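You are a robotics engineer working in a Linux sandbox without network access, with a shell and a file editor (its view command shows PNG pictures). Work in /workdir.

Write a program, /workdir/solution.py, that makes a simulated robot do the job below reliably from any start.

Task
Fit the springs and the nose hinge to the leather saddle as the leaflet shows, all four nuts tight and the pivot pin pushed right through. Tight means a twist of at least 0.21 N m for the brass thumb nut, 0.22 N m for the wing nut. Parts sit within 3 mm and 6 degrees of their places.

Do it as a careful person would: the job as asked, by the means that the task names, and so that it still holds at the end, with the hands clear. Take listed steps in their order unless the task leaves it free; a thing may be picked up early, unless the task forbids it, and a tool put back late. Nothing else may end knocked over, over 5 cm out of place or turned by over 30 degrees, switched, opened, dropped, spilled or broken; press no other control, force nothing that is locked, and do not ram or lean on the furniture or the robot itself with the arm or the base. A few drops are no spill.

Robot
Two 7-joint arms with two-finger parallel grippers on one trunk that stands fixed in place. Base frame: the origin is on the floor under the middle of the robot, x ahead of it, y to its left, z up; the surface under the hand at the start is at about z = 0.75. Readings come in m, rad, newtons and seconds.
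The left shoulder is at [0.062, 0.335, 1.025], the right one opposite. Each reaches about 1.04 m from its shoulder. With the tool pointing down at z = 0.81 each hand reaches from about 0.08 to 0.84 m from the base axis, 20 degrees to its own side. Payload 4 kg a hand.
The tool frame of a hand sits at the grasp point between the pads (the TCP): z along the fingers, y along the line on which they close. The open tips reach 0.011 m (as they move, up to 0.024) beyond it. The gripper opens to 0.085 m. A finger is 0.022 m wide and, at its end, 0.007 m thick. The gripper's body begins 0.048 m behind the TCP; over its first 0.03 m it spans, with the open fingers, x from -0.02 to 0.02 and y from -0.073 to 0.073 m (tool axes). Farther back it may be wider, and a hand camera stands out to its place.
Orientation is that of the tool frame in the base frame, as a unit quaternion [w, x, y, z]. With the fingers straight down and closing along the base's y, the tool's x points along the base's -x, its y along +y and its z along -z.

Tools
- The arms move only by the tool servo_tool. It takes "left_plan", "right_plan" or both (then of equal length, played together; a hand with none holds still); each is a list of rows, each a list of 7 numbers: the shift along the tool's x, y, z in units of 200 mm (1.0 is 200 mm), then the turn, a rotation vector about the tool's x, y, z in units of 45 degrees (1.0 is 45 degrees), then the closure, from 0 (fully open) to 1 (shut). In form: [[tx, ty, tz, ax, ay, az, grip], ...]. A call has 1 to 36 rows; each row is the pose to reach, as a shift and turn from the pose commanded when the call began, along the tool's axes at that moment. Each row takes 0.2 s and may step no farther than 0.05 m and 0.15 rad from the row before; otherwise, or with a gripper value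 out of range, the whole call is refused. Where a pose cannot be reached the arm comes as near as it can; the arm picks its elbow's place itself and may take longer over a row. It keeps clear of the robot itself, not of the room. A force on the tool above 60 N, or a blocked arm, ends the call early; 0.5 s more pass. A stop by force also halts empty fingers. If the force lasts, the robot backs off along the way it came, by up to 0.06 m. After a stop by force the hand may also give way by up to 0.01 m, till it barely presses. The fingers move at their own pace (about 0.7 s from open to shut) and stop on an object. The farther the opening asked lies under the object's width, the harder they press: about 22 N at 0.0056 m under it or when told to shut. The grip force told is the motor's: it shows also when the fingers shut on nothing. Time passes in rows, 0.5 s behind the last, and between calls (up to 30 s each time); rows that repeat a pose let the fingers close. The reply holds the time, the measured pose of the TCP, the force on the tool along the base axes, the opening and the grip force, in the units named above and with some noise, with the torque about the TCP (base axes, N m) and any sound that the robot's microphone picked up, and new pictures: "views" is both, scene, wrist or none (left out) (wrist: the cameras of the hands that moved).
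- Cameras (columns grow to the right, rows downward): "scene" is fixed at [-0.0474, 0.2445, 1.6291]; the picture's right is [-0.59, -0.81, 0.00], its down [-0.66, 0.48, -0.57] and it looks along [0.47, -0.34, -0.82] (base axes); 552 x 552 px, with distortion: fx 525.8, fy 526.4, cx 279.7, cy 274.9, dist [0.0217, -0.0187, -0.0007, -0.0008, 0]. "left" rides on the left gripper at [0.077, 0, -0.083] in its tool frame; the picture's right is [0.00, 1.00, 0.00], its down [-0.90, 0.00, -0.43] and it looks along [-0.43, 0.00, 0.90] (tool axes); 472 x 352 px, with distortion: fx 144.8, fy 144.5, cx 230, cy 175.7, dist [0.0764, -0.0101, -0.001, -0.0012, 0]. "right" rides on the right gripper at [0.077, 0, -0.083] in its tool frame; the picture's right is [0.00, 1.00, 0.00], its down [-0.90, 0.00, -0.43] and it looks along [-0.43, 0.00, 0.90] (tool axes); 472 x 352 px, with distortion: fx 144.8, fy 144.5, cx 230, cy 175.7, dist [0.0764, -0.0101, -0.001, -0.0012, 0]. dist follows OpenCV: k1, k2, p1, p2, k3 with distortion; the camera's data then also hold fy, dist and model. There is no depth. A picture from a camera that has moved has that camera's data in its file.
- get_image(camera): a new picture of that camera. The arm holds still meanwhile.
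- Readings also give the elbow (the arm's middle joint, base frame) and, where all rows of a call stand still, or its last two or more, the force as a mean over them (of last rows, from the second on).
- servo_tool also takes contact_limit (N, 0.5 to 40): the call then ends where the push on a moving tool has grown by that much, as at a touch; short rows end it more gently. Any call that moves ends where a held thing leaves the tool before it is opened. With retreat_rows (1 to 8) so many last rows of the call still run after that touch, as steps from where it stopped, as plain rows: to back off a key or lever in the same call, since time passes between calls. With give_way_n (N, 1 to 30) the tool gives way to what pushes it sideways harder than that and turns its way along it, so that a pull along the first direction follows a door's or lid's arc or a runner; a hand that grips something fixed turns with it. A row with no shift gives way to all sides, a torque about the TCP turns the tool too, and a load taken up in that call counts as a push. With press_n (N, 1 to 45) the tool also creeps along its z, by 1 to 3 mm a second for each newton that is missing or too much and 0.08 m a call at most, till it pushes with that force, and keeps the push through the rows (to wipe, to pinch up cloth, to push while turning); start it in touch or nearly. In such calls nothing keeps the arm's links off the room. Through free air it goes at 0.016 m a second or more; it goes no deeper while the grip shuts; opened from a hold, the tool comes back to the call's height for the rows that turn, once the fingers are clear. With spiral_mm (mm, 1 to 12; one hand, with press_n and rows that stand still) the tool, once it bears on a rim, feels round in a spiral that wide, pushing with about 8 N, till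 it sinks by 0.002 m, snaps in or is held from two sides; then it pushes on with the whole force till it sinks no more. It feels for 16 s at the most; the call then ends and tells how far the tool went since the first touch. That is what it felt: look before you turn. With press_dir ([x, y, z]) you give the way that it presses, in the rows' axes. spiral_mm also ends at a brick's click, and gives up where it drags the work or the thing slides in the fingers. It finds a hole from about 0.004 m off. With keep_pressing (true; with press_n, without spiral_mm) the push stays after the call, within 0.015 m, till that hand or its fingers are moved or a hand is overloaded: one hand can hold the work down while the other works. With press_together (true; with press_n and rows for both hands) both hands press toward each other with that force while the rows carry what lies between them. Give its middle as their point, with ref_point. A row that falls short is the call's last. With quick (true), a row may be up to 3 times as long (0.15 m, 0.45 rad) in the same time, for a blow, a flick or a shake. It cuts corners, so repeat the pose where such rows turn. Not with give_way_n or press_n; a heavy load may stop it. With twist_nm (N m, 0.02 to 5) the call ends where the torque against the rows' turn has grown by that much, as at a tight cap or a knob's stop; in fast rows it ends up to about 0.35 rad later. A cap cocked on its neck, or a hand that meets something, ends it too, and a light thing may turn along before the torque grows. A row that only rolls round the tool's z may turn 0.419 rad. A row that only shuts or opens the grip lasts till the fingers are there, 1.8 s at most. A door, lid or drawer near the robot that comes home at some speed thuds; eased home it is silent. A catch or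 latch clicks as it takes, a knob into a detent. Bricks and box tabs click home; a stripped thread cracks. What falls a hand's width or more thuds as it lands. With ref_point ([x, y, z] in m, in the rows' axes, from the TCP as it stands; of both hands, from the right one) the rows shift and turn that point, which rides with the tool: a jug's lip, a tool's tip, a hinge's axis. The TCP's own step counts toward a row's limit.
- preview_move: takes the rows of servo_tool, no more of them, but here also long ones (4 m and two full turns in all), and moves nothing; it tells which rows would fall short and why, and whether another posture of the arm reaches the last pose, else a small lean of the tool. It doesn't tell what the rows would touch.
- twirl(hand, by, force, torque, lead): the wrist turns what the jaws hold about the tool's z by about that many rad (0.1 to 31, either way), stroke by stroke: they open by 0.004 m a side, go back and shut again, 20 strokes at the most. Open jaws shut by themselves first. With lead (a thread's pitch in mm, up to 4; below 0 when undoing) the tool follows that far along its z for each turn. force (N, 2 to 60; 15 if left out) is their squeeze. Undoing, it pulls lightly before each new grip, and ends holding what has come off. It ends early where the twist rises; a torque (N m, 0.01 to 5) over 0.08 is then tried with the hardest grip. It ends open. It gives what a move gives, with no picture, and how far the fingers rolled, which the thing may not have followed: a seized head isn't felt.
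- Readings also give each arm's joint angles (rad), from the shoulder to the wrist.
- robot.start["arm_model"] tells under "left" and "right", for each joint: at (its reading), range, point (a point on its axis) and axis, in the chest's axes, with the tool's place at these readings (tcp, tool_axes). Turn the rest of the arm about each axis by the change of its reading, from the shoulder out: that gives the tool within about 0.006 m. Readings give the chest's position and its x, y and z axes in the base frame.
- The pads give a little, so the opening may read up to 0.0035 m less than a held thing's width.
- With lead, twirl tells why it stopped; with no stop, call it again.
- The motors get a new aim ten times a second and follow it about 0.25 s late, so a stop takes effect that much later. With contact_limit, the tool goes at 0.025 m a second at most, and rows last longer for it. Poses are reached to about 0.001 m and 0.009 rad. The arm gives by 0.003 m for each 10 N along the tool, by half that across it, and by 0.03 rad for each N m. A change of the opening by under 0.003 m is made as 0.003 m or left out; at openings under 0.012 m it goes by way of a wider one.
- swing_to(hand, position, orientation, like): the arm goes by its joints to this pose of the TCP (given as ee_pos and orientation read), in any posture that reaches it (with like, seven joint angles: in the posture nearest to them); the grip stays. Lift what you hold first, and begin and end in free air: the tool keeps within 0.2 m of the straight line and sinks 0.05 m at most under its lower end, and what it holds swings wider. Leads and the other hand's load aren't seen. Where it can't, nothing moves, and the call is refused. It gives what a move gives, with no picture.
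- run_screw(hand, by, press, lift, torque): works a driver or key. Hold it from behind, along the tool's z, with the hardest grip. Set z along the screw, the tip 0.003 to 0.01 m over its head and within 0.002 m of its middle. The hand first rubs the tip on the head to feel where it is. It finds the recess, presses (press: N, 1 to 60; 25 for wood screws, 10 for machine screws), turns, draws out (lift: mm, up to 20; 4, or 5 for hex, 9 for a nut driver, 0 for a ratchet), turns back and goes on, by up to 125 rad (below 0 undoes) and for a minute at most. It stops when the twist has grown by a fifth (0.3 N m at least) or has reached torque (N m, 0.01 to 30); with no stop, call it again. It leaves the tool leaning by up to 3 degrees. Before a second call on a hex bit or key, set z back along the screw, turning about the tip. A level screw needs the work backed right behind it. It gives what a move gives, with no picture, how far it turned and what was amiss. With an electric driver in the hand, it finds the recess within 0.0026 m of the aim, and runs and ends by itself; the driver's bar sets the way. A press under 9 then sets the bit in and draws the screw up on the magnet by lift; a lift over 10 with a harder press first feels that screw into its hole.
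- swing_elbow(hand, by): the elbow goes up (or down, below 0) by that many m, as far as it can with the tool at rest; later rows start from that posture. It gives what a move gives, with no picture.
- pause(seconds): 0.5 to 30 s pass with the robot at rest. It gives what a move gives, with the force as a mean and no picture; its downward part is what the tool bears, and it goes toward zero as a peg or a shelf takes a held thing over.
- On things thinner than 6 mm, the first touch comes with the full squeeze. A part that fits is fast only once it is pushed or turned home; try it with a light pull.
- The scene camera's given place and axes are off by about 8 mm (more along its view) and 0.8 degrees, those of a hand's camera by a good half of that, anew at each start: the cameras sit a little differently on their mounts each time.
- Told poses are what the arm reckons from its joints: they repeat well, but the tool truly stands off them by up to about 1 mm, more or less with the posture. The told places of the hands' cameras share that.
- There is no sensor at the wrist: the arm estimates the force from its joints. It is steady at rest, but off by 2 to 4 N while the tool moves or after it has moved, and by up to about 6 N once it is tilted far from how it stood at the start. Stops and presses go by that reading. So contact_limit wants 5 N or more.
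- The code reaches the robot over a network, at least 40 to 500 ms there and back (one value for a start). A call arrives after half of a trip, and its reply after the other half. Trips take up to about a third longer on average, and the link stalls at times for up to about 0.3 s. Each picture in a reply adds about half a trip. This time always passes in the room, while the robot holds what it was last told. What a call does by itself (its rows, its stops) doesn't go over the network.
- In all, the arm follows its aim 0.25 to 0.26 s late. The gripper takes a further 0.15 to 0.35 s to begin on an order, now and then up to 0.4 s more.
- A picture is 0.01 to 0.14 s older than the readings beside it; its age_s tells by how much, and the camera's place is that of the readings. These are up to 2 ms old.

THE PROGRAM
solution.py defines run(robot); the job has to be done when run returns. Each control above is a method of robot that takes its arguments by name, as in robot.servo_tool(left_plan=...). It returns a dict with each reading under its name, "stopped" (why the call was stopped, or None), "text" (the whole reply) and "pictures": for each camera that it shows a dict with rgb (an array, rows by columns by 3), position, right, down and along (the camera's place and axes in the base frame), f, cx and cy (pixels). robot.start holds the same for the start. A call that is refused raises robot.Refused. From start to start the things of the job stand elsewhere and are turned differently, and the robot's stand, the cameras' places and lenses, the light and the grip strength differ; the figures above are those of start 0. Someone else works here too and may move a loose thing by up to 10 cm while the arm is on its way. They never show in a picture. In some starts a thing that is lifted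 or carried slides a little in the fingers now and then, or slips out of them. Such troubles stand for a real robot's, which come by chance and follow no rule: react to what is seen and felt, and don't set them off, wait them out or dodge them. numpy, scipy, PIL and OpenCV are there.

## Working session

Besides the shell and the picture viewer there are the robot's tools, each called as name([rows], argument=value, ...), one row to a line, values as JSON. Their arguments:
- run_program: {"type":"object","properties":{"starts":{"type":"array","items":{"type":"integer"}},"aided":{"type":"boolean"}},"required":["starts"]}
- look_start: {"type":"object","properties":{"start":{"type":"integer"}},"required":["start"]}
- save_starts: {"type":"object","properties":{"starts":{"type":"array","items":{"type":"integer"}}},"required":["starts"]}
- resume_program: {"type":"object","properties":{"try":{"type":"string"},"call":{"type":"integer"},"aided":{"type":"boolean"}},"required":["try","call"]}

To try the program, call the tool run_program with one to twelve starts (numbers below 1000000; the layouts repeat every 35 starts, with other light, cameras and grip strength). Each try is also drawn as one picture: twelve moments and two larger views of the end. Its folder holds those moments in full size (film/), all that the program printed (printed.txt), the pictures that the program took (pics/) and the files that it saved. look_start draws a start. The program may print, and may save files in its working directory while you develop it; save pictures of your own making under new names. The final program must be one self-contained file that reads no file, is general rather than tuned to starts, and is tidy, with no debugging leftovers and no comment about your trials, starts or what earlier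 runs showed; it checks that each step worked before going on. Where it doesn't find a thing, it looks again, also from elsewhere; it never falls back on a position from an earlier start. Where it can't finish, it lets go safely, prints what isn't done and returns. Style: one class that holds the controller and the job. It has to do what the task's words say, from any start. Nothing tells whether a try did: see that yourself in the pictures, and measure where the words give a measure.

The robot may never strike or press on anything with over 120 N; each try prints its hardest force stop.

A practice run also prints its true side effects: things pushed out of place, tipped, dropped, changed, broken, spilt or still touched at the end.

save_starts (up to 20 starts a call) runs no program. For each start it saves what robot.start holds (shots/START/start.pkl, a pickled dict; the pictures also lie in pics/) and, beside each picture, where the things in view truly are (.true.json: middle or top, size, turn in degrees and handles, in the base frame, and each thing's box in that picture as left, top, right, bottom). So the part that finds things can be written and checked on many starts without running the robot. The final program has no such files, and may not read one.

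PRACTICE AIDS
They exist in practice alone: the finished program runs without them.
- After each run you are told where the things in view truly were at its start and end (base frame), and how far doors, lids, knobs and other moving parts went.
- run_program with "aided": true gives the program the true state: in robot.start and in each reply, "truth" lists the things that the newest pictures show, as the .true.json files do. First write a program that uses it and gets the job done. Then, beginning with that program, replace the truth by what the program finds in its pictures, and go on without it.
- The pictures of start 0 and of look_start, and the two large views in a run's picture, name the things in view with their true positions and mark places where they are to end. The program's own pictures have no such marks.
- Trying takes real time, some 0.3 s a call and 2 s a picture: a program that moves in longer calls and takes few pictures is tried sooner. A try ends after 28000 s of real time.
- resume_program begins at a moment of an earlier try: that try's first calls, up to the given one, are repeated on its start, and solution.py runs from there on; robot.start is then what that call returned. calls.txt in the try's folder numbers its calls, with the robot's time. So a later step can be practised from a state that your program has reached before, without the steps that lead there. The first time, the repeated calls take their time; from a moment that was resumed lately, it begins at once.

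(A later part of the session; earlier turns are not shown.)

```bash
cd /workdir; sed -n 275,380p src/f_job.py
```

```text
            if not found or found[0].score < 0.25:
                self.things = [thing for thing in self.things if thing is not part]
                raise RuntimeError(f'the {part.kind.name} is nowhere near its last place')
            part.pose, part.lost = found[0].pose, False
        views = self.look_at(arm, middle_of(part), 0.1, spin)
        for thing in self.things:
            near = np.linalg.norm(middle_of(thing) - middle_of(part)) < 0.1 + thing.kind.radius
            if near and thing is not part and (thing.kind.grips or thing.kind is BOARD) and not thing.lost:
                seen = fit(thing.kind, thing.pose, views, (2, 2, 1, 1, 1, 3) if thing.loose else (3, 3, 0.01, 0.01, 0.01, 1))
                thing.pose = seen.pose if seen.score > 0.2 else thing.pose
        others = self.scene(arm, part)
        lookalikes = [thing for thing in others if thing.kind.grips or thing.kind is LEAFLET]
        found = pinpoint(part, [masking(view, lookalikes) for view in views], others)
        if found.score < 0.2 or len(part.failed_picks) >= (3 if found.score < 0.35 else 6):
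            part.lost, part.failed_picks = True, []
            self.decoys.append(thing_at(DECOY, shift(middle_of(part))))
            raise RuntimeError(f'the {part.kind.name} is no longer where it was')
        part.steady = part.doubted and np.linalg.norm(middle_of(found) - middle_of(part)) < 5 * MM
        part.pose, part.doubted = found.pose, False

    def is_seated(self, arm, seat, views):
        """Whether pictures show a part at its seat."""
        others = [thing for thing in self.scene(arm) if thing.kind.grips and not thing.loose]
        views = [masking(view, others) for view in views]
        goal = arm.saddle @ seat.pose
        seen = best_spin(seat.kind, goal, views, (1, 1, 2, 3, 3, 3))
        return (seen.score > 0.12 and np.linalg.norm(middle_of(seen) - apply(goal, seat.kind.middle)) < 3 * MM
                and angle_between(seen.pose[:3, 2], goal[:3, 2]) < 6)

    def look_at_seat(self, seat, spin=0):
        arm = seat.arm
        views = self.look_at(arm, apply(arm.saddle @ seat.pose, seat.kind.middle), 0.1, spin)
        self.track_saddle(arm, max(views, key=lambda view: len(rivets_seen(view, arm.saddle)[0])))
        return views

    def measure_clevis(self, spin):
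        """Tightening turns the hinge a little on its studs; the seats in its clevis go along with it."""
        hinge, block, pin = (seat for seat in self.seats if seat.kind in (HINGE, BLOCK, PIN))
        arm = block.arm = self.arm_nearest((self.arms[0].saddle @ block.pose)[:3, 3])
        views = self.look_at_seat(block, spin)
        views = [masking(view, [thing for thing in self.scene(arm) if thing.kind is WING_NUT]) for view in views]
        pivot = arm.saddle @ shift(*np.mean(NOSE_STUDS, 0) * MM, 0)
        seen = max((fit(HINGE, pivot @ turn(Z, yaw) @ inverse(pivot) @ arm.saddle @ hinge.pose, views, (1, 1, 0.5, 0.3, 0.3, 1),
                        (1.5, 1.5, 1.5)) for yaw in range(-2, 3)), key=score_of)
        if seen.score < 0.2:
            raise RuntimeError('the hinge is not to be made out')
        change = slid(hinge.pose, step_between(arm.saddle @ hinge.pose, seen.pose)[[0, 1, 5]]) @ inverse(hinge.pose)
        for seat in (hinge, block, pin):
            seat.pose = change @ seat.pose

    # ------------------------------------------------------------ handling parts

    def best_plan(self, part, goals_for, seat, favourite, ignored):
        plans = [plan_transfer(arm, part, goals_for(arm), self.scene(arm, part, *ignored), seat) for arm in self.arms]
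        return min(filter(None, plans), key=lambda plan: plan.cost + 30 * (plan.arm is not favourite), default=None)

    def plan_for(self, part, seat, favourite, ignored=()):
        """A way to bring a part to its seat or, failing that, to lay it down so that it is handier or out of the way."""
        plan = seat and self.best_plan(part, lambda arm: seat_goals(arm, seat), seat, favourite, ignored)
        if plan:
            return plan
        others, upright = self.scene(favourite, part), stance(part.kind)
        able = [arm for arm in self.arms if seat and reaches_seat(arm, seat, self.scene(arm, part))] or self.arms
        halfway = [(turn(Y, 78), self.arms)] if part.pose[2, 2] < -0.3 and not part.kind.reversible else []
        for attitude, arms in ((upright, able), (upright, self.arms), *halfway, (part.pose, self.arms)):
            if not plan:
                spots = free_spots(part.kind, others, self.outline, arms, middle_of(part), 0 if seat else 0.1)
                goals = handy_goals(part.kind, resting_goals(part.kind, attitude, spots), others, arms)
                plan = self.best_plan(part, lambda arm: goals, None, favourite, ignored)
        return plan

    def arm_nearest(self, point):
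        return min(self.arms, key=lambda arm: np.linalg.norm(point - arm.shoulder))

    def prepare(self, part, seat, spin):
        """Looks at a part with the hand that is to take it, and plans; returns None if no hand can."""
        arm = self.arm_nearest(middle_of(part))
        plan = None if part.lost else self.plan_for(part, seat, arm)
        for _ in self.arms:
            arm = plan.arm if plan else arm
            self.locate(arm, part, spin)
            plan = self.plan_for(part, seat, arm)
            if not plan or plan.arm is arm:
                break
        return plan

    def free_up(self, part, seat, spin):
        """Moves the neighbour that keeps the hands from a part or, failing that, pushes the part into the open."""
        arm = self.arm_nearest(middle_of(part))
        neighbours = neighbours_of(part, self.scene(arm, part))
        unhindered = neighbours and self.plan_for(part, seat, arm, neighbours)
        if unhindered:
            hand = hand_at(unhindered.hold.width + unhindered.spare).in_view
            plan = self.prepare(min(neighbours, key=lambda each: gap_to(hand, unhindered.pick, cloud_of([each]))), None, spin)
            if plan:
                return self.carry_out(plan)
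        self.shove(arm, part)

    def shove(self, arm, part):
        cost, pose, sweep = plan_shove(arm, part, self.scene(arm, part))
        if cost == np.inf:
            raise RuntimeError(f'there is no way to take the {part.kind.name}')
        self.make_room_for(arm)
        self.travel(arm, raised(pose, 0.05))
        self.set_opening(arm, 0)
        if self.push(arm, pose, 2) > 0.5 * MM:
```

```bash
cd /workdir; cat src/e_plan.py; cat tail.py
```

```text
# ---------------------------------------------------------------- planning grasps

HOVER, SHOVE = 0.022, 0.02


def cloud_of(things, focus=None):
    """Points on things; away from the focus they are thinned out."""
    clouds = [np.zeros((1, 3))]
    for thing in things:
        skin, edges = apply(thing.pose, thing.kind.body.skin), apply(thing.pose, thing.kind.body.points)
        points = np.vstack([skin, edges[thing.kind.body.sharp]])
        close = np.zeros(len(points), bool) if focus is None else np.linalg.norm(points - focus, axis=1) < 0.07
        clouds += [points[close], points[~close][::7], apply(thing.pose, thing.kind.corners[::3])]
    return np.vstack(clouds)


def surroundings(things, focus):
    """What a hand has to keep clear of: well known ground, which the pads may come close to, and the rest."""
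    ground = cloud_of([thing for thing in things if not thing.loose], focus)
    loose = cloud_of([thing for thing in things if thing.loose], focus)
    return Record(ground=ground, loose=loose, all=np.vstack([ground, loose]))


def room_round(pose, opening, points, load=None):
    """The least distance of a hand and its load from the table and from points."""
    hand = hand_at(opening)
    shapes = [(hand.pads, pose), (hand.rest, pose)] + ([(load.part.kind.body, pose @ inverse(load.grasp))] if load else [])
    return min(min(gap_to(shape, at, points, 0.05), lowest(shape, at) - TABLE) for shape, at in shapes)


def way_out(pose):
    """The steepest way up that keeps a part between the pads untouched."""
    return unit(Z - pose[:3, 1] * pose[2, 1])


def tilt_cost(tilts):
    return np.where(tilts < 76, 0.25 * tilts + 0.4 * np.maximum(0, tilts - 45), np.inf)


def crowding(arm, pose, width, spare, scene, ways, roll_room=0):
    """A cost for how tight it is to grip or let go at a pose and to leave along ways; infinite where it cannot be done."""
    hand = hand_at(width, width + spare)
    if not within_reach(arm, pose) or lowest(hand.pads, pose) < TABLE + MM or lowest(hand.rest, pose) < TABLE + 4 * MM:
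        return np.inf
    poses = [pose] + [shift(way * share) @ pose for way in ways for share in (0.4, 1)]
    gap, beside = 10 * MM, gap_to(hand.pads, raised(pose, 4 * MM), scene.ground, 5 * MM)
    for each in poses:
        if (beside < 1.8 * MM or (gap := gap_to(hand.pads, each, scene.loose, gap)) < 2.5 * MM
                or gap_to(hand.pads, each, scene.ground, 2 * MM) < MM
                or (gap := gap_to(hand.rest, each, scene.all, gap)) < 2.5 * MM):
            return np.inf
    postures = [posture(arm, each, roll_room) for each in poses[::2]]
    if any(joints is None for joints in postures):
        return np.inf
    wrist, forearm_twist = arm.shoulder + span_to(arm, pose), max(abs(joints[4]) for joints in postures)
    return (2 * (10 - gap / MM) + 3 * (5 - beside / MM) ** 2 + 200 * max(0, 0.24 - wrist[0])
            + 0.15 * max(0, forearm_twist - (15 if roll_room else 60)))


def pad_placings(hold):
    """Tool poses, before any spin, at which the pads cover enough of a grip's bearing, with their costs."""
    corners = prism(plate(-PAD_HALF_WIDTH, PAD_HALF_WIDTH, -PAD_LENGTH, 0), 0, 0, 1)
    for tilt, across, depth in itertools.product(range(-170, 181, 10), range(-9, 10, 3), np.arange(1, 21, 1.25)):
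        tips = tool_pose(hold.bearing.mean(0), 0, tilt) @ shift(across * MM, 0, depth * MM)
        x, _, z = apply(inverse(tips), hold.bearing).T
        inside = np.minimum(PAD_HALF_WIDTH - np.abs(x), np.minimum(-z, z + PAD_LENGTH))
        if (inside > 0).mean() > 0.45 and apply(tips, corners)[:, 2].min() >= hold.floor:
            cost = 30 * (inside <= 0).mean() - 4 * np.minimum(inside / MM, 5).mean() + 0.2 * (abs(across) + depth)
            yield tips @ shift(0, 0, -tip_reach(hold.width)), cost


def rivets_in_sight(arm, pose):
    view = Record(**{**vars(arm.view), 'pose': pose @ inverse(arm.view.tool) @ arm.view.pose})
    pixels = project(view, apply(arm.saddle, RIVETS))
    return (in_picture(view, pixels) & (pixels[:, 1] < 195)).sum()


def lean_for(part_kind, grasps):
    return np.clip(tilt_of(grasps) - 50, 0, part_kind.lean)


def eased(part_kind, grasp):
    """An upright part, leant on its foot so that the hand need not tilt so far."""
    pose = turn(unit(np.cross(grasp[:3, 2], -Z)), lean_for(part_kind, grasp))
    return raised(pose, -apply(pose, part_kind.corners)[:, 2].min())


def best_goal(plan, goals, scene):
    """The cost, part pose and free fall of the easiest way to bring a grasped part to one of the goals."""
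    arm, seat, grasp = plan.arm, plan.seat, plan.grasp
    if seat:
        goals = [(cost + 3 * max(0, 12 - rivets_in_sight(arm, goal @ shift(seat.length * Z) @ grasp)), goal)
                 for cost, goal in goals if tilt_of(goal @ grasp) < seat.steepest]
    else:
        leant = eased(plan.part.kind, grasp)
        goals = [(cost + 0.4 * angle_between(leant[:3, 2], Z), goal @ leant) if goal[2, 2] > 0.999 else (cost, goal)
                 for cost, goal in goals]
    best = np.inf, None, 0
    for cost, goal in sorted(((cost + tilt_cost(tilt_of(goal @ grasp)), goal) for cost, goal in goals), key=first):
        for fall in np.arange(0, seat.free_fall + 1e-6, 4 * MM) if seat else [0]:
            if cost + 0.15 * fall / MM < best[0]:
                pose = goal @ shift(fall * Z) @ grasp
                ways = [0.03 * way_out(pose)] + ([goal[:3, 2] * (seat.length + HOVER - fall)] if seat else [])
                tight = crowding(arm, pose, plan.hold.width, 8 * MM, scene, ways, ROLL_ROOM if seat and seat.twist else 0)
                best = min(best, (cost + 0.15 * fall / MM + tight, goal, fall), key=first)
    return best


def with_turning(goals, tool, grasp):
    """The goals, made dearer by how far the hand has to turn for them."""
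    return [(cost + 0.03 * np.linalg.norm(step_between(tool, goal @ grasp)[3:]), goal) for cost, goal in goals]


def grasps_of(hold):
    """All tool poses, in the part's frame, that take a grip, and their costs."""
    hold.placings = hold.placings or [np.array(column) for column in zip(*pad_placings(hold))]
    placings, costs = hold.placings
    middle = shift(hold.bearing.mean(0))
    return (np.vstack([hold.frame @ middle @ turn(Z, spin) @ inverse(middle) @ placings for spin in hold.spins]),
            np.tile(costs, len(hold.spins)) + hold.cost)


def picks_of(arm, part, hold, ground, goals, seat):
    """The cheapest ways to put the pads on a part, and a sample of the others, each with the least cost of its ending."""
    grasps, costs = grasps_of(hold)
    rolls = not hold.sure and abs(part.pose[2, 0]) > 0.8
    poses = [part.pose if part.kind.period and not rolls else unrolled(part.pose)]
    if part.kind.reversible:
        poses.append(poses[0] @ shift(part.kind.middle) @ ON_HEAD @ shift(-part.kind.middle))
    if seat and seat.twist:
        costs = np.where((tilt_of(grasps) < 1) & (np.abs(grasps[:, :2, 3]).max(1) < 0.1 * MM), costs, np.inf)
    if goals[0][1][2, 2] > 0.999 and not seat:
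        endings = tilt_cost(tilt_of(grasps) - lean_for(part.kind, grasps))
    else:
        tilts = np.min([tilt_of(goal @ grasps) for _, goal in goals[:24]], 0)
        endings = tilt_cost(np.where(tilts < seat.steepest, tilts, 180) if seat else tilts)
    for pose in poses:
        picks, hand = pose @ grasps, hand_at(hold.width)
        heights = lowest(hand.pads, picks) - ground
        totals = costs + (4 * (heights / MM + tilt_cost(tilt_of(picks))) if rolls else tilt_cost(tilt_of(picks)))
        for failed in part.failed_picks:
            totals = totals + 25 * (np.abs((picks[:, :3, 1:3] * failed[:3, 1:3]).sum(1)).min(1) > 0.9)
        order = np.flatnonzero((totals + endings < np.inf) & (heights > 0) & within_reach(arm, picks))
        order = order[lowest(hand.rest, picks[order]) > ground + 4 * MM]
        order = order[np.argsort((totals + endings)[order])]
        for k in np.r_[order[:400], order[400::len(order) // 2400 * 2 + 1]]:
            yield Record(cost=totals[k], ending=endings[k], arm=arm, part=part, seat=seat, hold=hold,
                         pick=picks[k].copy(), grasp=grasps[k].copy())


def plan_transfer(arm, part, goals, others, seat=None):
    """The easiest way for an arm to take a part and bring it to one of the goals (cost, pose); None if there is none."""
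    if not goals or seat and seat.twist and part.pose[2, 2] < 0.998:
        return None
    here = surroundings(others, middle_of(part))
    there = surroundings(others, goals[0][1][:3, 3] if seat else None)
    itself = cloud_of([part], middle_of(part))
    ground = max(min(foot_of(part), surface_under(middle_of(part)[None], others)[0]), TABLE)
    options = [option for hold in part.kind.grips if hold.sure or not seat
               for option in picks_of(arm, part, hold, ground, goals, seat)]
    best, endings = Record(cost=np.inf), collections.defaultdict(dict)
    for option in sorted(options, key=lambda option: option.cost + option.ending):
        pick, width = option.pick, option.hold.width
        held = inverse(option.grasp)[:3, 0 if part.kind.period else 2:].round(4)
        alike, place = endings[width, *held[:, :-1].ravel()], tuple(held[:, -1])
        ending = alike.get(place, min(alike.values()) if len(alike) > 40 else option.ending)
        if option.cost + ending >= best.cost - 2:
            continue
        for spare, cramped in ((7 * MM, 12), (14 * MM, 0)):
            cost = option.cost + cramped + crowding(arm, pick, width, spare, here, [0.035 * way_out(pick)])
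            if cost - cramped + ending >= best.cost:
                break
            if cost + ending < best.cost and gap_to(hand_at(width + spare).rest, pick, itself) > 2 * MM:
                if place not in alike:
                    alike[place] = best_goal(option, goals, there)[0]
                if cost + alike[place] < best.cost:
                    best = Record(**{**vars(option), 'cost': cost + alike[place], 'spare': spare})
    if best.cost == np.inf:
        return None
    _, best.goal, best.fall = best_goal(best, with_turning(goals, best.pick, best.grasp), there)
    return best


def plan_shove(arm, part, others):
    """A cost, a tool pose and a shift with which the shut fingertips push a part into the open."""
    skin, scene, middle = cloud_of([part])[1:], surroundings(others, middle_of(part)), middle_of(part)
    standing = cKDTree(scene.all[scene.all[:, 2] > foot_of(part) + 3 * MM, :2])
    options = [(np.inf, None, None)]
    for bearing in range(0, 360, 15):
        way = apply(turn(Z, bearing), X)
        gaps = [standing.query((skin + length * way)[:, :2])[0] for length in np.linspace(0, SHOVE, 4)]
        if min(gap.min() for gap in gaps) < min(gaps[0].min(), 5 * MM) - MM:
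            continue
        behind = ((middle - skin) @ way).max() + 13 * MM
        sweep = (behind + SHOVE - 8 * MM) * way
        for height, lean, yaw in itertools.product(np.arange(foot_of(part), skin[:, 2].max() - 2 * MM, 2 * MM)[1:10],
                                                   (0, 10, 20), (bearing + 90, bearing - 90)):
            tips = tool_pose(np.r_[middle[:2], height] - behind * way, yaw)
            pose = leaning_out(arm, tips, lean) @ shift(-tip_reach(0) * Z)
            tight = crowding(arm, pose, 0, 0, scene, [0.035 * Z, sweep, 0.7 * sweep])
            options.append((tight + lean + (height - gaps[-1].mean()) / MM, pose, sweep))
    return min(options, key=first)


def leant_to(arm, nut):
    """A nut's pose; where the arm is too short to stand plumb over it, it leans as little as will do."""
    middle = nut @ shift(0.01 * Z)
    options = (leaning_out(arm, middle, degrees) for degrees in np.arange(0, 8, 0.25))
    return next((each for each in options if within_reach(arm, each @ shift(0.053 * Z) @ ON_HEAD)), middle) @ shift(-0.01 * Z)


def seat_goals(arm, seat):
    goal, period = arm.saddle @ seat.pose, seat.kind.period or 15
    if seat.twist:
        goal, period = leant_to(arm, goal), 15
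    return [(20 * angle_between(goal[:3, 2], Z) if seat.twist else 0, goal @ turn(Z, spin)) for spin in range(0, 360, period)]


def stance(part_kind):
    """How a part has to lie to be taken straight to its seat."""
    return ON_SIDE if part_kind is PIN else np.eye(4)


def reaches_seat(arm, seat, others):
    """Whether an arm could fill a seat if the part were handed to it."""
    handed = thing_at(seat.kind, shift(0.4, 0.4 * SIDES[arm.side], TABLE + 0.12) @ stance(seat.kind))
    return plan_transfer(arm, handed, seat_goals(arm, seat), others, seat) is not None


def neighbours_of(part, others):
    """The loose parts that may be in the way of taking a part, the nearest first."""
    skin = cKDTree(cloud_of([part])[1:])
    gaps = [(skin.query(cloud_of([other])[1:])[0].min(), other) for other in others if other.loose and other.kind.grips]
    return [other for gap, other in sorted(gaps, key=first) if gap < 0.06]


def free_spots(part_kind, things, outline, arms, near, apart=0):
    """Roomy places within an outline, near a point but at least apart from it, that one of the arms reaches from above."""
    grid = level_grid(*np.c_[outline.min(0), outline.max(0)].ravel(), TABLE, 0.015).reshape(-1, 3)
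    reach = np.linalg.norm((part_kind.corners - part_kind.middle)[:, :2], axis=1).max()
    reach = part_kind.radius if part_kind is PIN else reach
    grid[:, 2] = surface_under(grid, [thing for thing in things if thing.kind is BOARD], reach + 0.01)
    rooms, points = np.zeros(len(grid)), cloud_of(things)
    for level in np.unique(grid[:, 2]):
        standing = points[points[:, 2] > level + 3 * MM, :2]
        rooms[grid[:, 2] == level] = cKDTree(standing).query(grid[grid[:, 2] == level, :2])[0] - reach
    rooms[np.linalg.norm(grid - near, axis=1) < apart] = 0
    costs = 300 * np.maximum(0, 0.045 - rooms) + 10 * np.linalg.norm(grid - near, axis=1)
    spots = []
    for k in np.argsort(costs):
        if (len(spots) < 8 and rooms[k] > 0.018 and cv2.pointPolygonTest(outline, tuple(grid[k, :2]), True) > reach
                and all(np.linalg.norm(grid[k] - spot) > 0.05 for _, spot in spots)
                and any(posture(arm, tool_pose(grid[k] + 0.1 * Z, 0)) is not None for arm in arms)):
            spots.append((costs[k] - costs.min(), grid[k]))
    return spots


def resting_goals(part_kind, attitude, spots):
    """Poses of a part in an attitude, turned any way about the vertical, on the spots."""
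    goals = []
    for spin in (0,) if part_kind.period == 360 or abs(attitude[2, 2]) > 0.999 else (0, 180):
        pose = (unrolled(attitude) if part_kind.period == 0 or part_kind is WING_NUT else attitude) @ turn(Z, spin)
        pose = shift(-apply(pose, part_kind.middle)) @ pose
        pose = raised(pose, -apply(pose, part_kind.corners)[:, 2].min())
        goals += [(cost, shift(spot) @ turn(Z, yaw) @ pose) for cost, spot in spots for yaw in range(0, 360, 30)]
    return sorted(goals, key=first)


def handy_goals(part_kind, goals, others, arms):
    """Those goals at which a part is upright, or lies so that a hand can come from its top to stand it up."""
    points = cloud_of(others)

    def handy(goal):
        if goal[2, 2] > 0.9 or part_kind is PIN:
            return True
        pose = tool_pose(apply(goal, part_kind.middle), heading(-goal[:, 2]), -35) @ shift(-0.03 * Z)
        return any(posture(arm, pose) is not None for arm in arms) and gap_to(hand_at(0.05).rest, pose, points) > 5 * MM

    return [(cost, goal) for cost, goal in goals if handy(goal)]


# ================= development wrapper (not part of the final program)
import pickle, time, traceback, base64, os
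FIRST=0
np.set_printoptions(suppress=True, linewidth=200, precision=1)
KINDS={k.name:k for k in list(globals().values()) if isinstance(k,Record) and hasattr(k,'grips')}
TN={'leather washer':'thick leather washer','spacer':'hinge spacer','spring':'coil spring','cross bar':'spring cross bar','thumb nut':'brass thumb nut'}
LOG=open('log.txt','w'); DEV=Record(calls=0,clock=0,truth=[],pics=0,t0=time.time()); _print=print
def log(*a): _print(f'{DEV.calls} {DEV.clock:.0f}',*a,file=LOG,flush=True)
def print(*a): log('!!',*a)
class Spy:
    def __init__(s,r): s.r=r; s.start=r.start; s.Refused=r.Refused
    def __getattr__(s,n):
        def call(**k):
            if time.time()-DEV.t0>7200: raise TimeoutError('dev time cap')
            DEV.calls+=1
            try: r=getattr(s.r,n)(**k)
            except s.Refused as e: log('  refused',n,*((np.degrees(DEV.last[k['hand']+'_joint angles']).round(),np.degrees(k['like']).round()) if 'like' in k else [e])); raise
            DEV.clock=r.get('clock',DEV.clock)
            if 'left_ee_pos' in r: DEV.last=r
            if r.get('truth'): DEV.truth=r['truth']
            if r['stopped'] and "row's line" not in r['stopped']: log('  stop',n,r['stopped'][:150])
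            if n=='twirl': log('  twirl',k['torque'],[l for l in r['text'].split('\n') if not l.startswith(('left','right','chest','clock'))])
            return r
        return call
def err(kind,pose):
    L=[t for t in DEV.truth if t['name']==TN.get(kind.name,kind.name)]; m=apply(pose,kind.middle)
    if not L: return ''
    t=min(L,key=lambda t:np.linalg.norm(t['centre']-m)); return f"err{(m-t['centre'])*1e3} truetilt {t.get('tilt')}"
SHOTS=open('views.pkl','wb')
def keep(tag,**k): pickle.dump(dict(k,tag=tag,call=DEV.calls),SHOTS); SHOTS.flush()
_fit=fit; _pih=part_in_hand; _pin=pinpoint
def fit(kind,pose,views,slack,*a,**k):
    r=_fit(kind,pose,views,slack,*a,**k); who=traceback.extract_stack(limit=9); name=[w.name for w in who if w.name not in('<genexpr>','best_spin','fit')][-1]
    if name in('has_moved','is_seated','part_in_hand'):
        if name=='is_seated': log('  fit',name,f'{r.score:.2f}',step_between(pose@shift(kind.middle),r.pose@shift(kind.middle)),'pic',DEV.pics)
        keep(name,kind=kind.name,guess=pose,pose=r.pose,score=r.score,pics=[v.n for v in views])
    return r
def part_in_hand(kind,pose,view):
    r=_pih(kind,pose,view); keep('inhand',kind=kind.name,guess=pose,pose=r,pics=[view.n],tool=view.tool)
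    log('  inhand',None if r is None else np.r_[(apply(r,kind.middle)-apply(pose,kind.middle))@view.tool[:3,:3]*1e3,angle_between(r[:3,2],pose[:3,2])],'pic',DEV.pics); return r
def pinpoint(part,views,others):
    r=_pin(part,views,others); log('  pinpoint',part.kind.name,f'{r.score:.2f}',middle_of(r)*1e3,f'tilt {angle_between(r.pose[:3,2],Z):.0f} roll {np.degrees(np.arcsin(.9999*r.pose[2,1])):.0f}',err(r.kind,r.pose),'pic',DEV.pics)
    keep('pinpoint',kind=r.kind.name,guess=part.pose,pose=r.pose,score=r.score,pics=[v.n for v in views],others=[(t.kind.name,t.pose,t.loose) for t in others]); return r
class Dev(SaddleFitter):
    def look(s,arm):
        v=super().look(arm); DEV.pics+=1; v.n=DEV.pics
        keep('view',n=v.n,picture=v.picture,side=arm.side,mount=arm.mount,grey=arm.grey,tool=v.tool,opening=float(v.opening),saddle=arm.saddle,truth=DEV.truth); return v
    def survey(s):
        if STATE:
            st=pickle.loads(base64.b64decode(STATE)); s.outline=st['outline']; s.things=[thing_at(KINDS[n],p) for n,p in st['things']]
            for a,d in zip(s.arms,st['arms']): vars(a).update(d)
            for seat in s.seats[:st['k']]: seat.filled=seat.done=True
            for seat,p in zip(s.seats,st.get('seats',[])): seat.pose=p
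            if 'seats' not in st and st['k']==6: s.seats[5].pose,s.seats[6].pose=s.seats[6].pose,s.seats[5].pose
            for a in s.arms: s.look(a)
        else: super().survey()
        log('survey',len(s.things),[(a.saddle[:2,3]*1e3) for a in s.arms],f'real {time.time()-DEV.t0:.0f}')
    def prep(s):
        for n in range(22):
            L=[t for t in s.things if t.kind.grips and t.kind is not PIN and t.tries<7 and (t.lost or (abs(t.pose[2,2]) if t.kind.reversible else t.pose[2,2])<.97)]
            if not L: break
            t=L[0]; t.tries+=1; log('PREP',t.kind.name,t.tries)
            try:
                p=s.prepare(t,None,(0,0,30,-30)[t.tries%4])
                if abs(t.pose[2,2])<.99 or t.pose[2,2]<0 and not t.kind.reversible: s.carry_out(p) if p else s.free_up(t,None,0)
            except s.setbacks as e: print(e); s.withdraw()
    def take_stock(s,views):
        import fcntl
        with open(f'/tmp/stock{os.getpid()%2}.lock','w') as f: fcntl.flock(f,fcntl.LOCK_EX); super().take_stock(views)
    def fill(s,seat):
        k=[x is seat for x in s.seats].index(True)
        if k<FIRST: return
        if seat.done: return
        pickle.dump(dict(k=k,calls=DEV.calls,clock=DEV.clock,outline=s.outline,seats=[x.pose for x in s.seats],things=[(t.kind.name,t.pose) for t in s.things],arms=[{n:v for n,v in vars(a).items() if n!='view'} for a in s.arms]),open(f'state{k}.pkl','wb'))
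        if STOP==0: s.prep()
        if k>=STOP: raise RuntimeError('dev stop')
        log('SEAT',k,seat.name,f'real {time.time()-DEV.t0:.0f}'); super().fill(seat)
    def take(s,p):
        log('  plan',p.part.kind.name,p.arm.side,'seat' if p.seat else f'down {p.goal[:3,3]*1e3} {angle_between(p.goal[:3,2],Z):.0f}',f'tilt {angle_between(p.pick[:3,2],-Z):.0f}/{angle_between((p.goal@p.grasp)[:3,2],-Z):.0f} cost {p.cost:.0f} spare {p.spare*1e3:.0f} fall {p.fall*1e3:.0f} w{p.hold.width*1e3:.0f}')
        super().take(p); log('  held',f"{s.reading(p.arm,'grip_width')*1e3:.1f}",s.reading(p.arm,'gripper_force'))
    def push(s,arm,pose,*a,**k):
        c=DEV.calls; r=super().push(arm,pose,*a,**k); log('  push',traceback.extract_stack(limit=2)[0].name,f'short {r*1e3:.1f} calls {DEV.calls-c}',s.reading(arm,'contact_force')); return r
    def track_saddle(s,arm,view):
        b=arm.saddle; super().track_saddle(arm,view); log('  saddle',step_between(b,arm.saddle)[[0,1,5]])
    def measure_clevis(s,spin):
        super().measure_clevis(spin); log('  clevis',s.seats[7].pose[:2,3]*1e3,f'{heading(s.seats[4].pose[:,0]):.1f}')
    def shove(s,arm,part): log('  !! SHOVE',part.kind.name); super().shove(arm,part)
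    def wrench(s,arm):
        c=DEV.calls; r=super().wrench(arm); log('  wrench',r,DEV.calls-c,s.reading(arm,'moment')[2]); return r
def run(robot):
    try: Dev(Spy(robot)).work()
    except Exception: print(traceback.format_exc()[-900:])
    log('END',f'real {time.time()-DEV.t0:.0f}')
```

```bash
cd /workdir; cat lg.sh; grep -n "" runs/046_start112/log.txt | awk '/pivot pin/{f=1} f' | cut -c1-200 | tail -90
```

```text
#!/bin/bash
# lg.sh RUN [from-regex] : compact log
sed -n "/${2:-.}/,\$p" runs/$1/log.txt | sed -e 's/-0\. /0 /g; s/-0\.\]/0]/; s/0\. /0 /g; s/leather //; s/truetilt/tt/' | tr -s ' ' | cut -c1-190
88:430 1009 SEAT 8 pivot pin through the clevis real 1167
89:435 1026   saddle [ 0.7  0.2 -0. ]
90:457 1075   saddle [-0.1 -0.1  0. ]
91:479 1135   saddle [ 0.1 -0.  -0. ]
92:501 1183   saddle [-0.2 -0.1  0. ]
93:523 1242   saddle [ 0.   0.3 -0. ]
94:545 1288   saddle [-0.2  0.  -0. ]
95:567 1351   saddle [ 0.5 -0.3  0. ]
96:589 1402   saddle [-0.4 -0.2 -0. ]
97:611 1462   saddle [ 0.4  0.2 -0. ]
98:633 1512   saddle [-0.2 -0.   0. ]
99:655 1570   saddle [ 0.2  0.  -0. ]
100:677 1620   saddle [-0.2 -0.3  0.1]
101:699 1677   saddle [ 0.1  0.4 -0. ]
102:721 1722   saddle [-0.4 -0.   0. ]
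103:743 1782   saddle [ 0.5 -0.2 -0. ]
104:765 1833   saddle [-0.4 -0.3  0. ]
105:787 1892   saddle [ 0.1  0.4 -0. ]
106:809 1940   saddle [-0.2 -0.2  0. ]
107:831 1998   saddle [ 0.5  0.1 -0. ]
108:853 2049   saddle [-0.2 -0.3  0.1]
109:875 2106   saddle [-0.   0.5 -0. ]
110:897 2152   saddle [-0.1 -0.2 -0. ]
111:919 2213   saddle [ 0.2 -0.1 -0. ]
112:941 2263   saddle [-0.3  0.2  0. ]
113:963 2321   saddle [ 0.1  0.1 -0.1]
114:985 2370   saddle [ 0.1 -0.2  0.1]
115:1007 2428   saddle [ 0.1 -0.  -0. ]
116:1029 2476   saddle [-0.1  0.   0. ]
117:1051 2532   saddle [-0.1  0.2 -0.1]
118:1073 2577   saddle [ 0.1 -0.2  0.1]
119:1095 2638   saddle [0.1 0.2 0. ]
120:1117 2688   saddle [-0.3 -0.1 -0. ]
121:1139 2747   saddle [ 0.2  0.1 -0. ]
122:1161 2795   saddle [-0.1 -0.1  0.1]
123:1183 2852   saddle [ 0.3  0.1 -0.1]
124:1205 2900   saddle [-0.2 -0.1  0.1]
125:1227 2956   saddle [-0.2 -0.  -0.1]
126:1249 3002   saddle [-0.1  0.2  0.1]
127:1271 3061   saddle [ 0.2  0.1 -0. ]
128:1293 3111   saddle [-0.2 -0.3 -0. ]
129:1311 3143 !! Giving up: the pivot pin through the clevis could not be fitted.
130:1311 3143 !! Not done: pivot pin through the clevis, spring on the right long stud, spring on the left long stud, spring cup on the right long stud, spring cup on the left long stud, leather washe
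131:1311 3143 END real 2536
```

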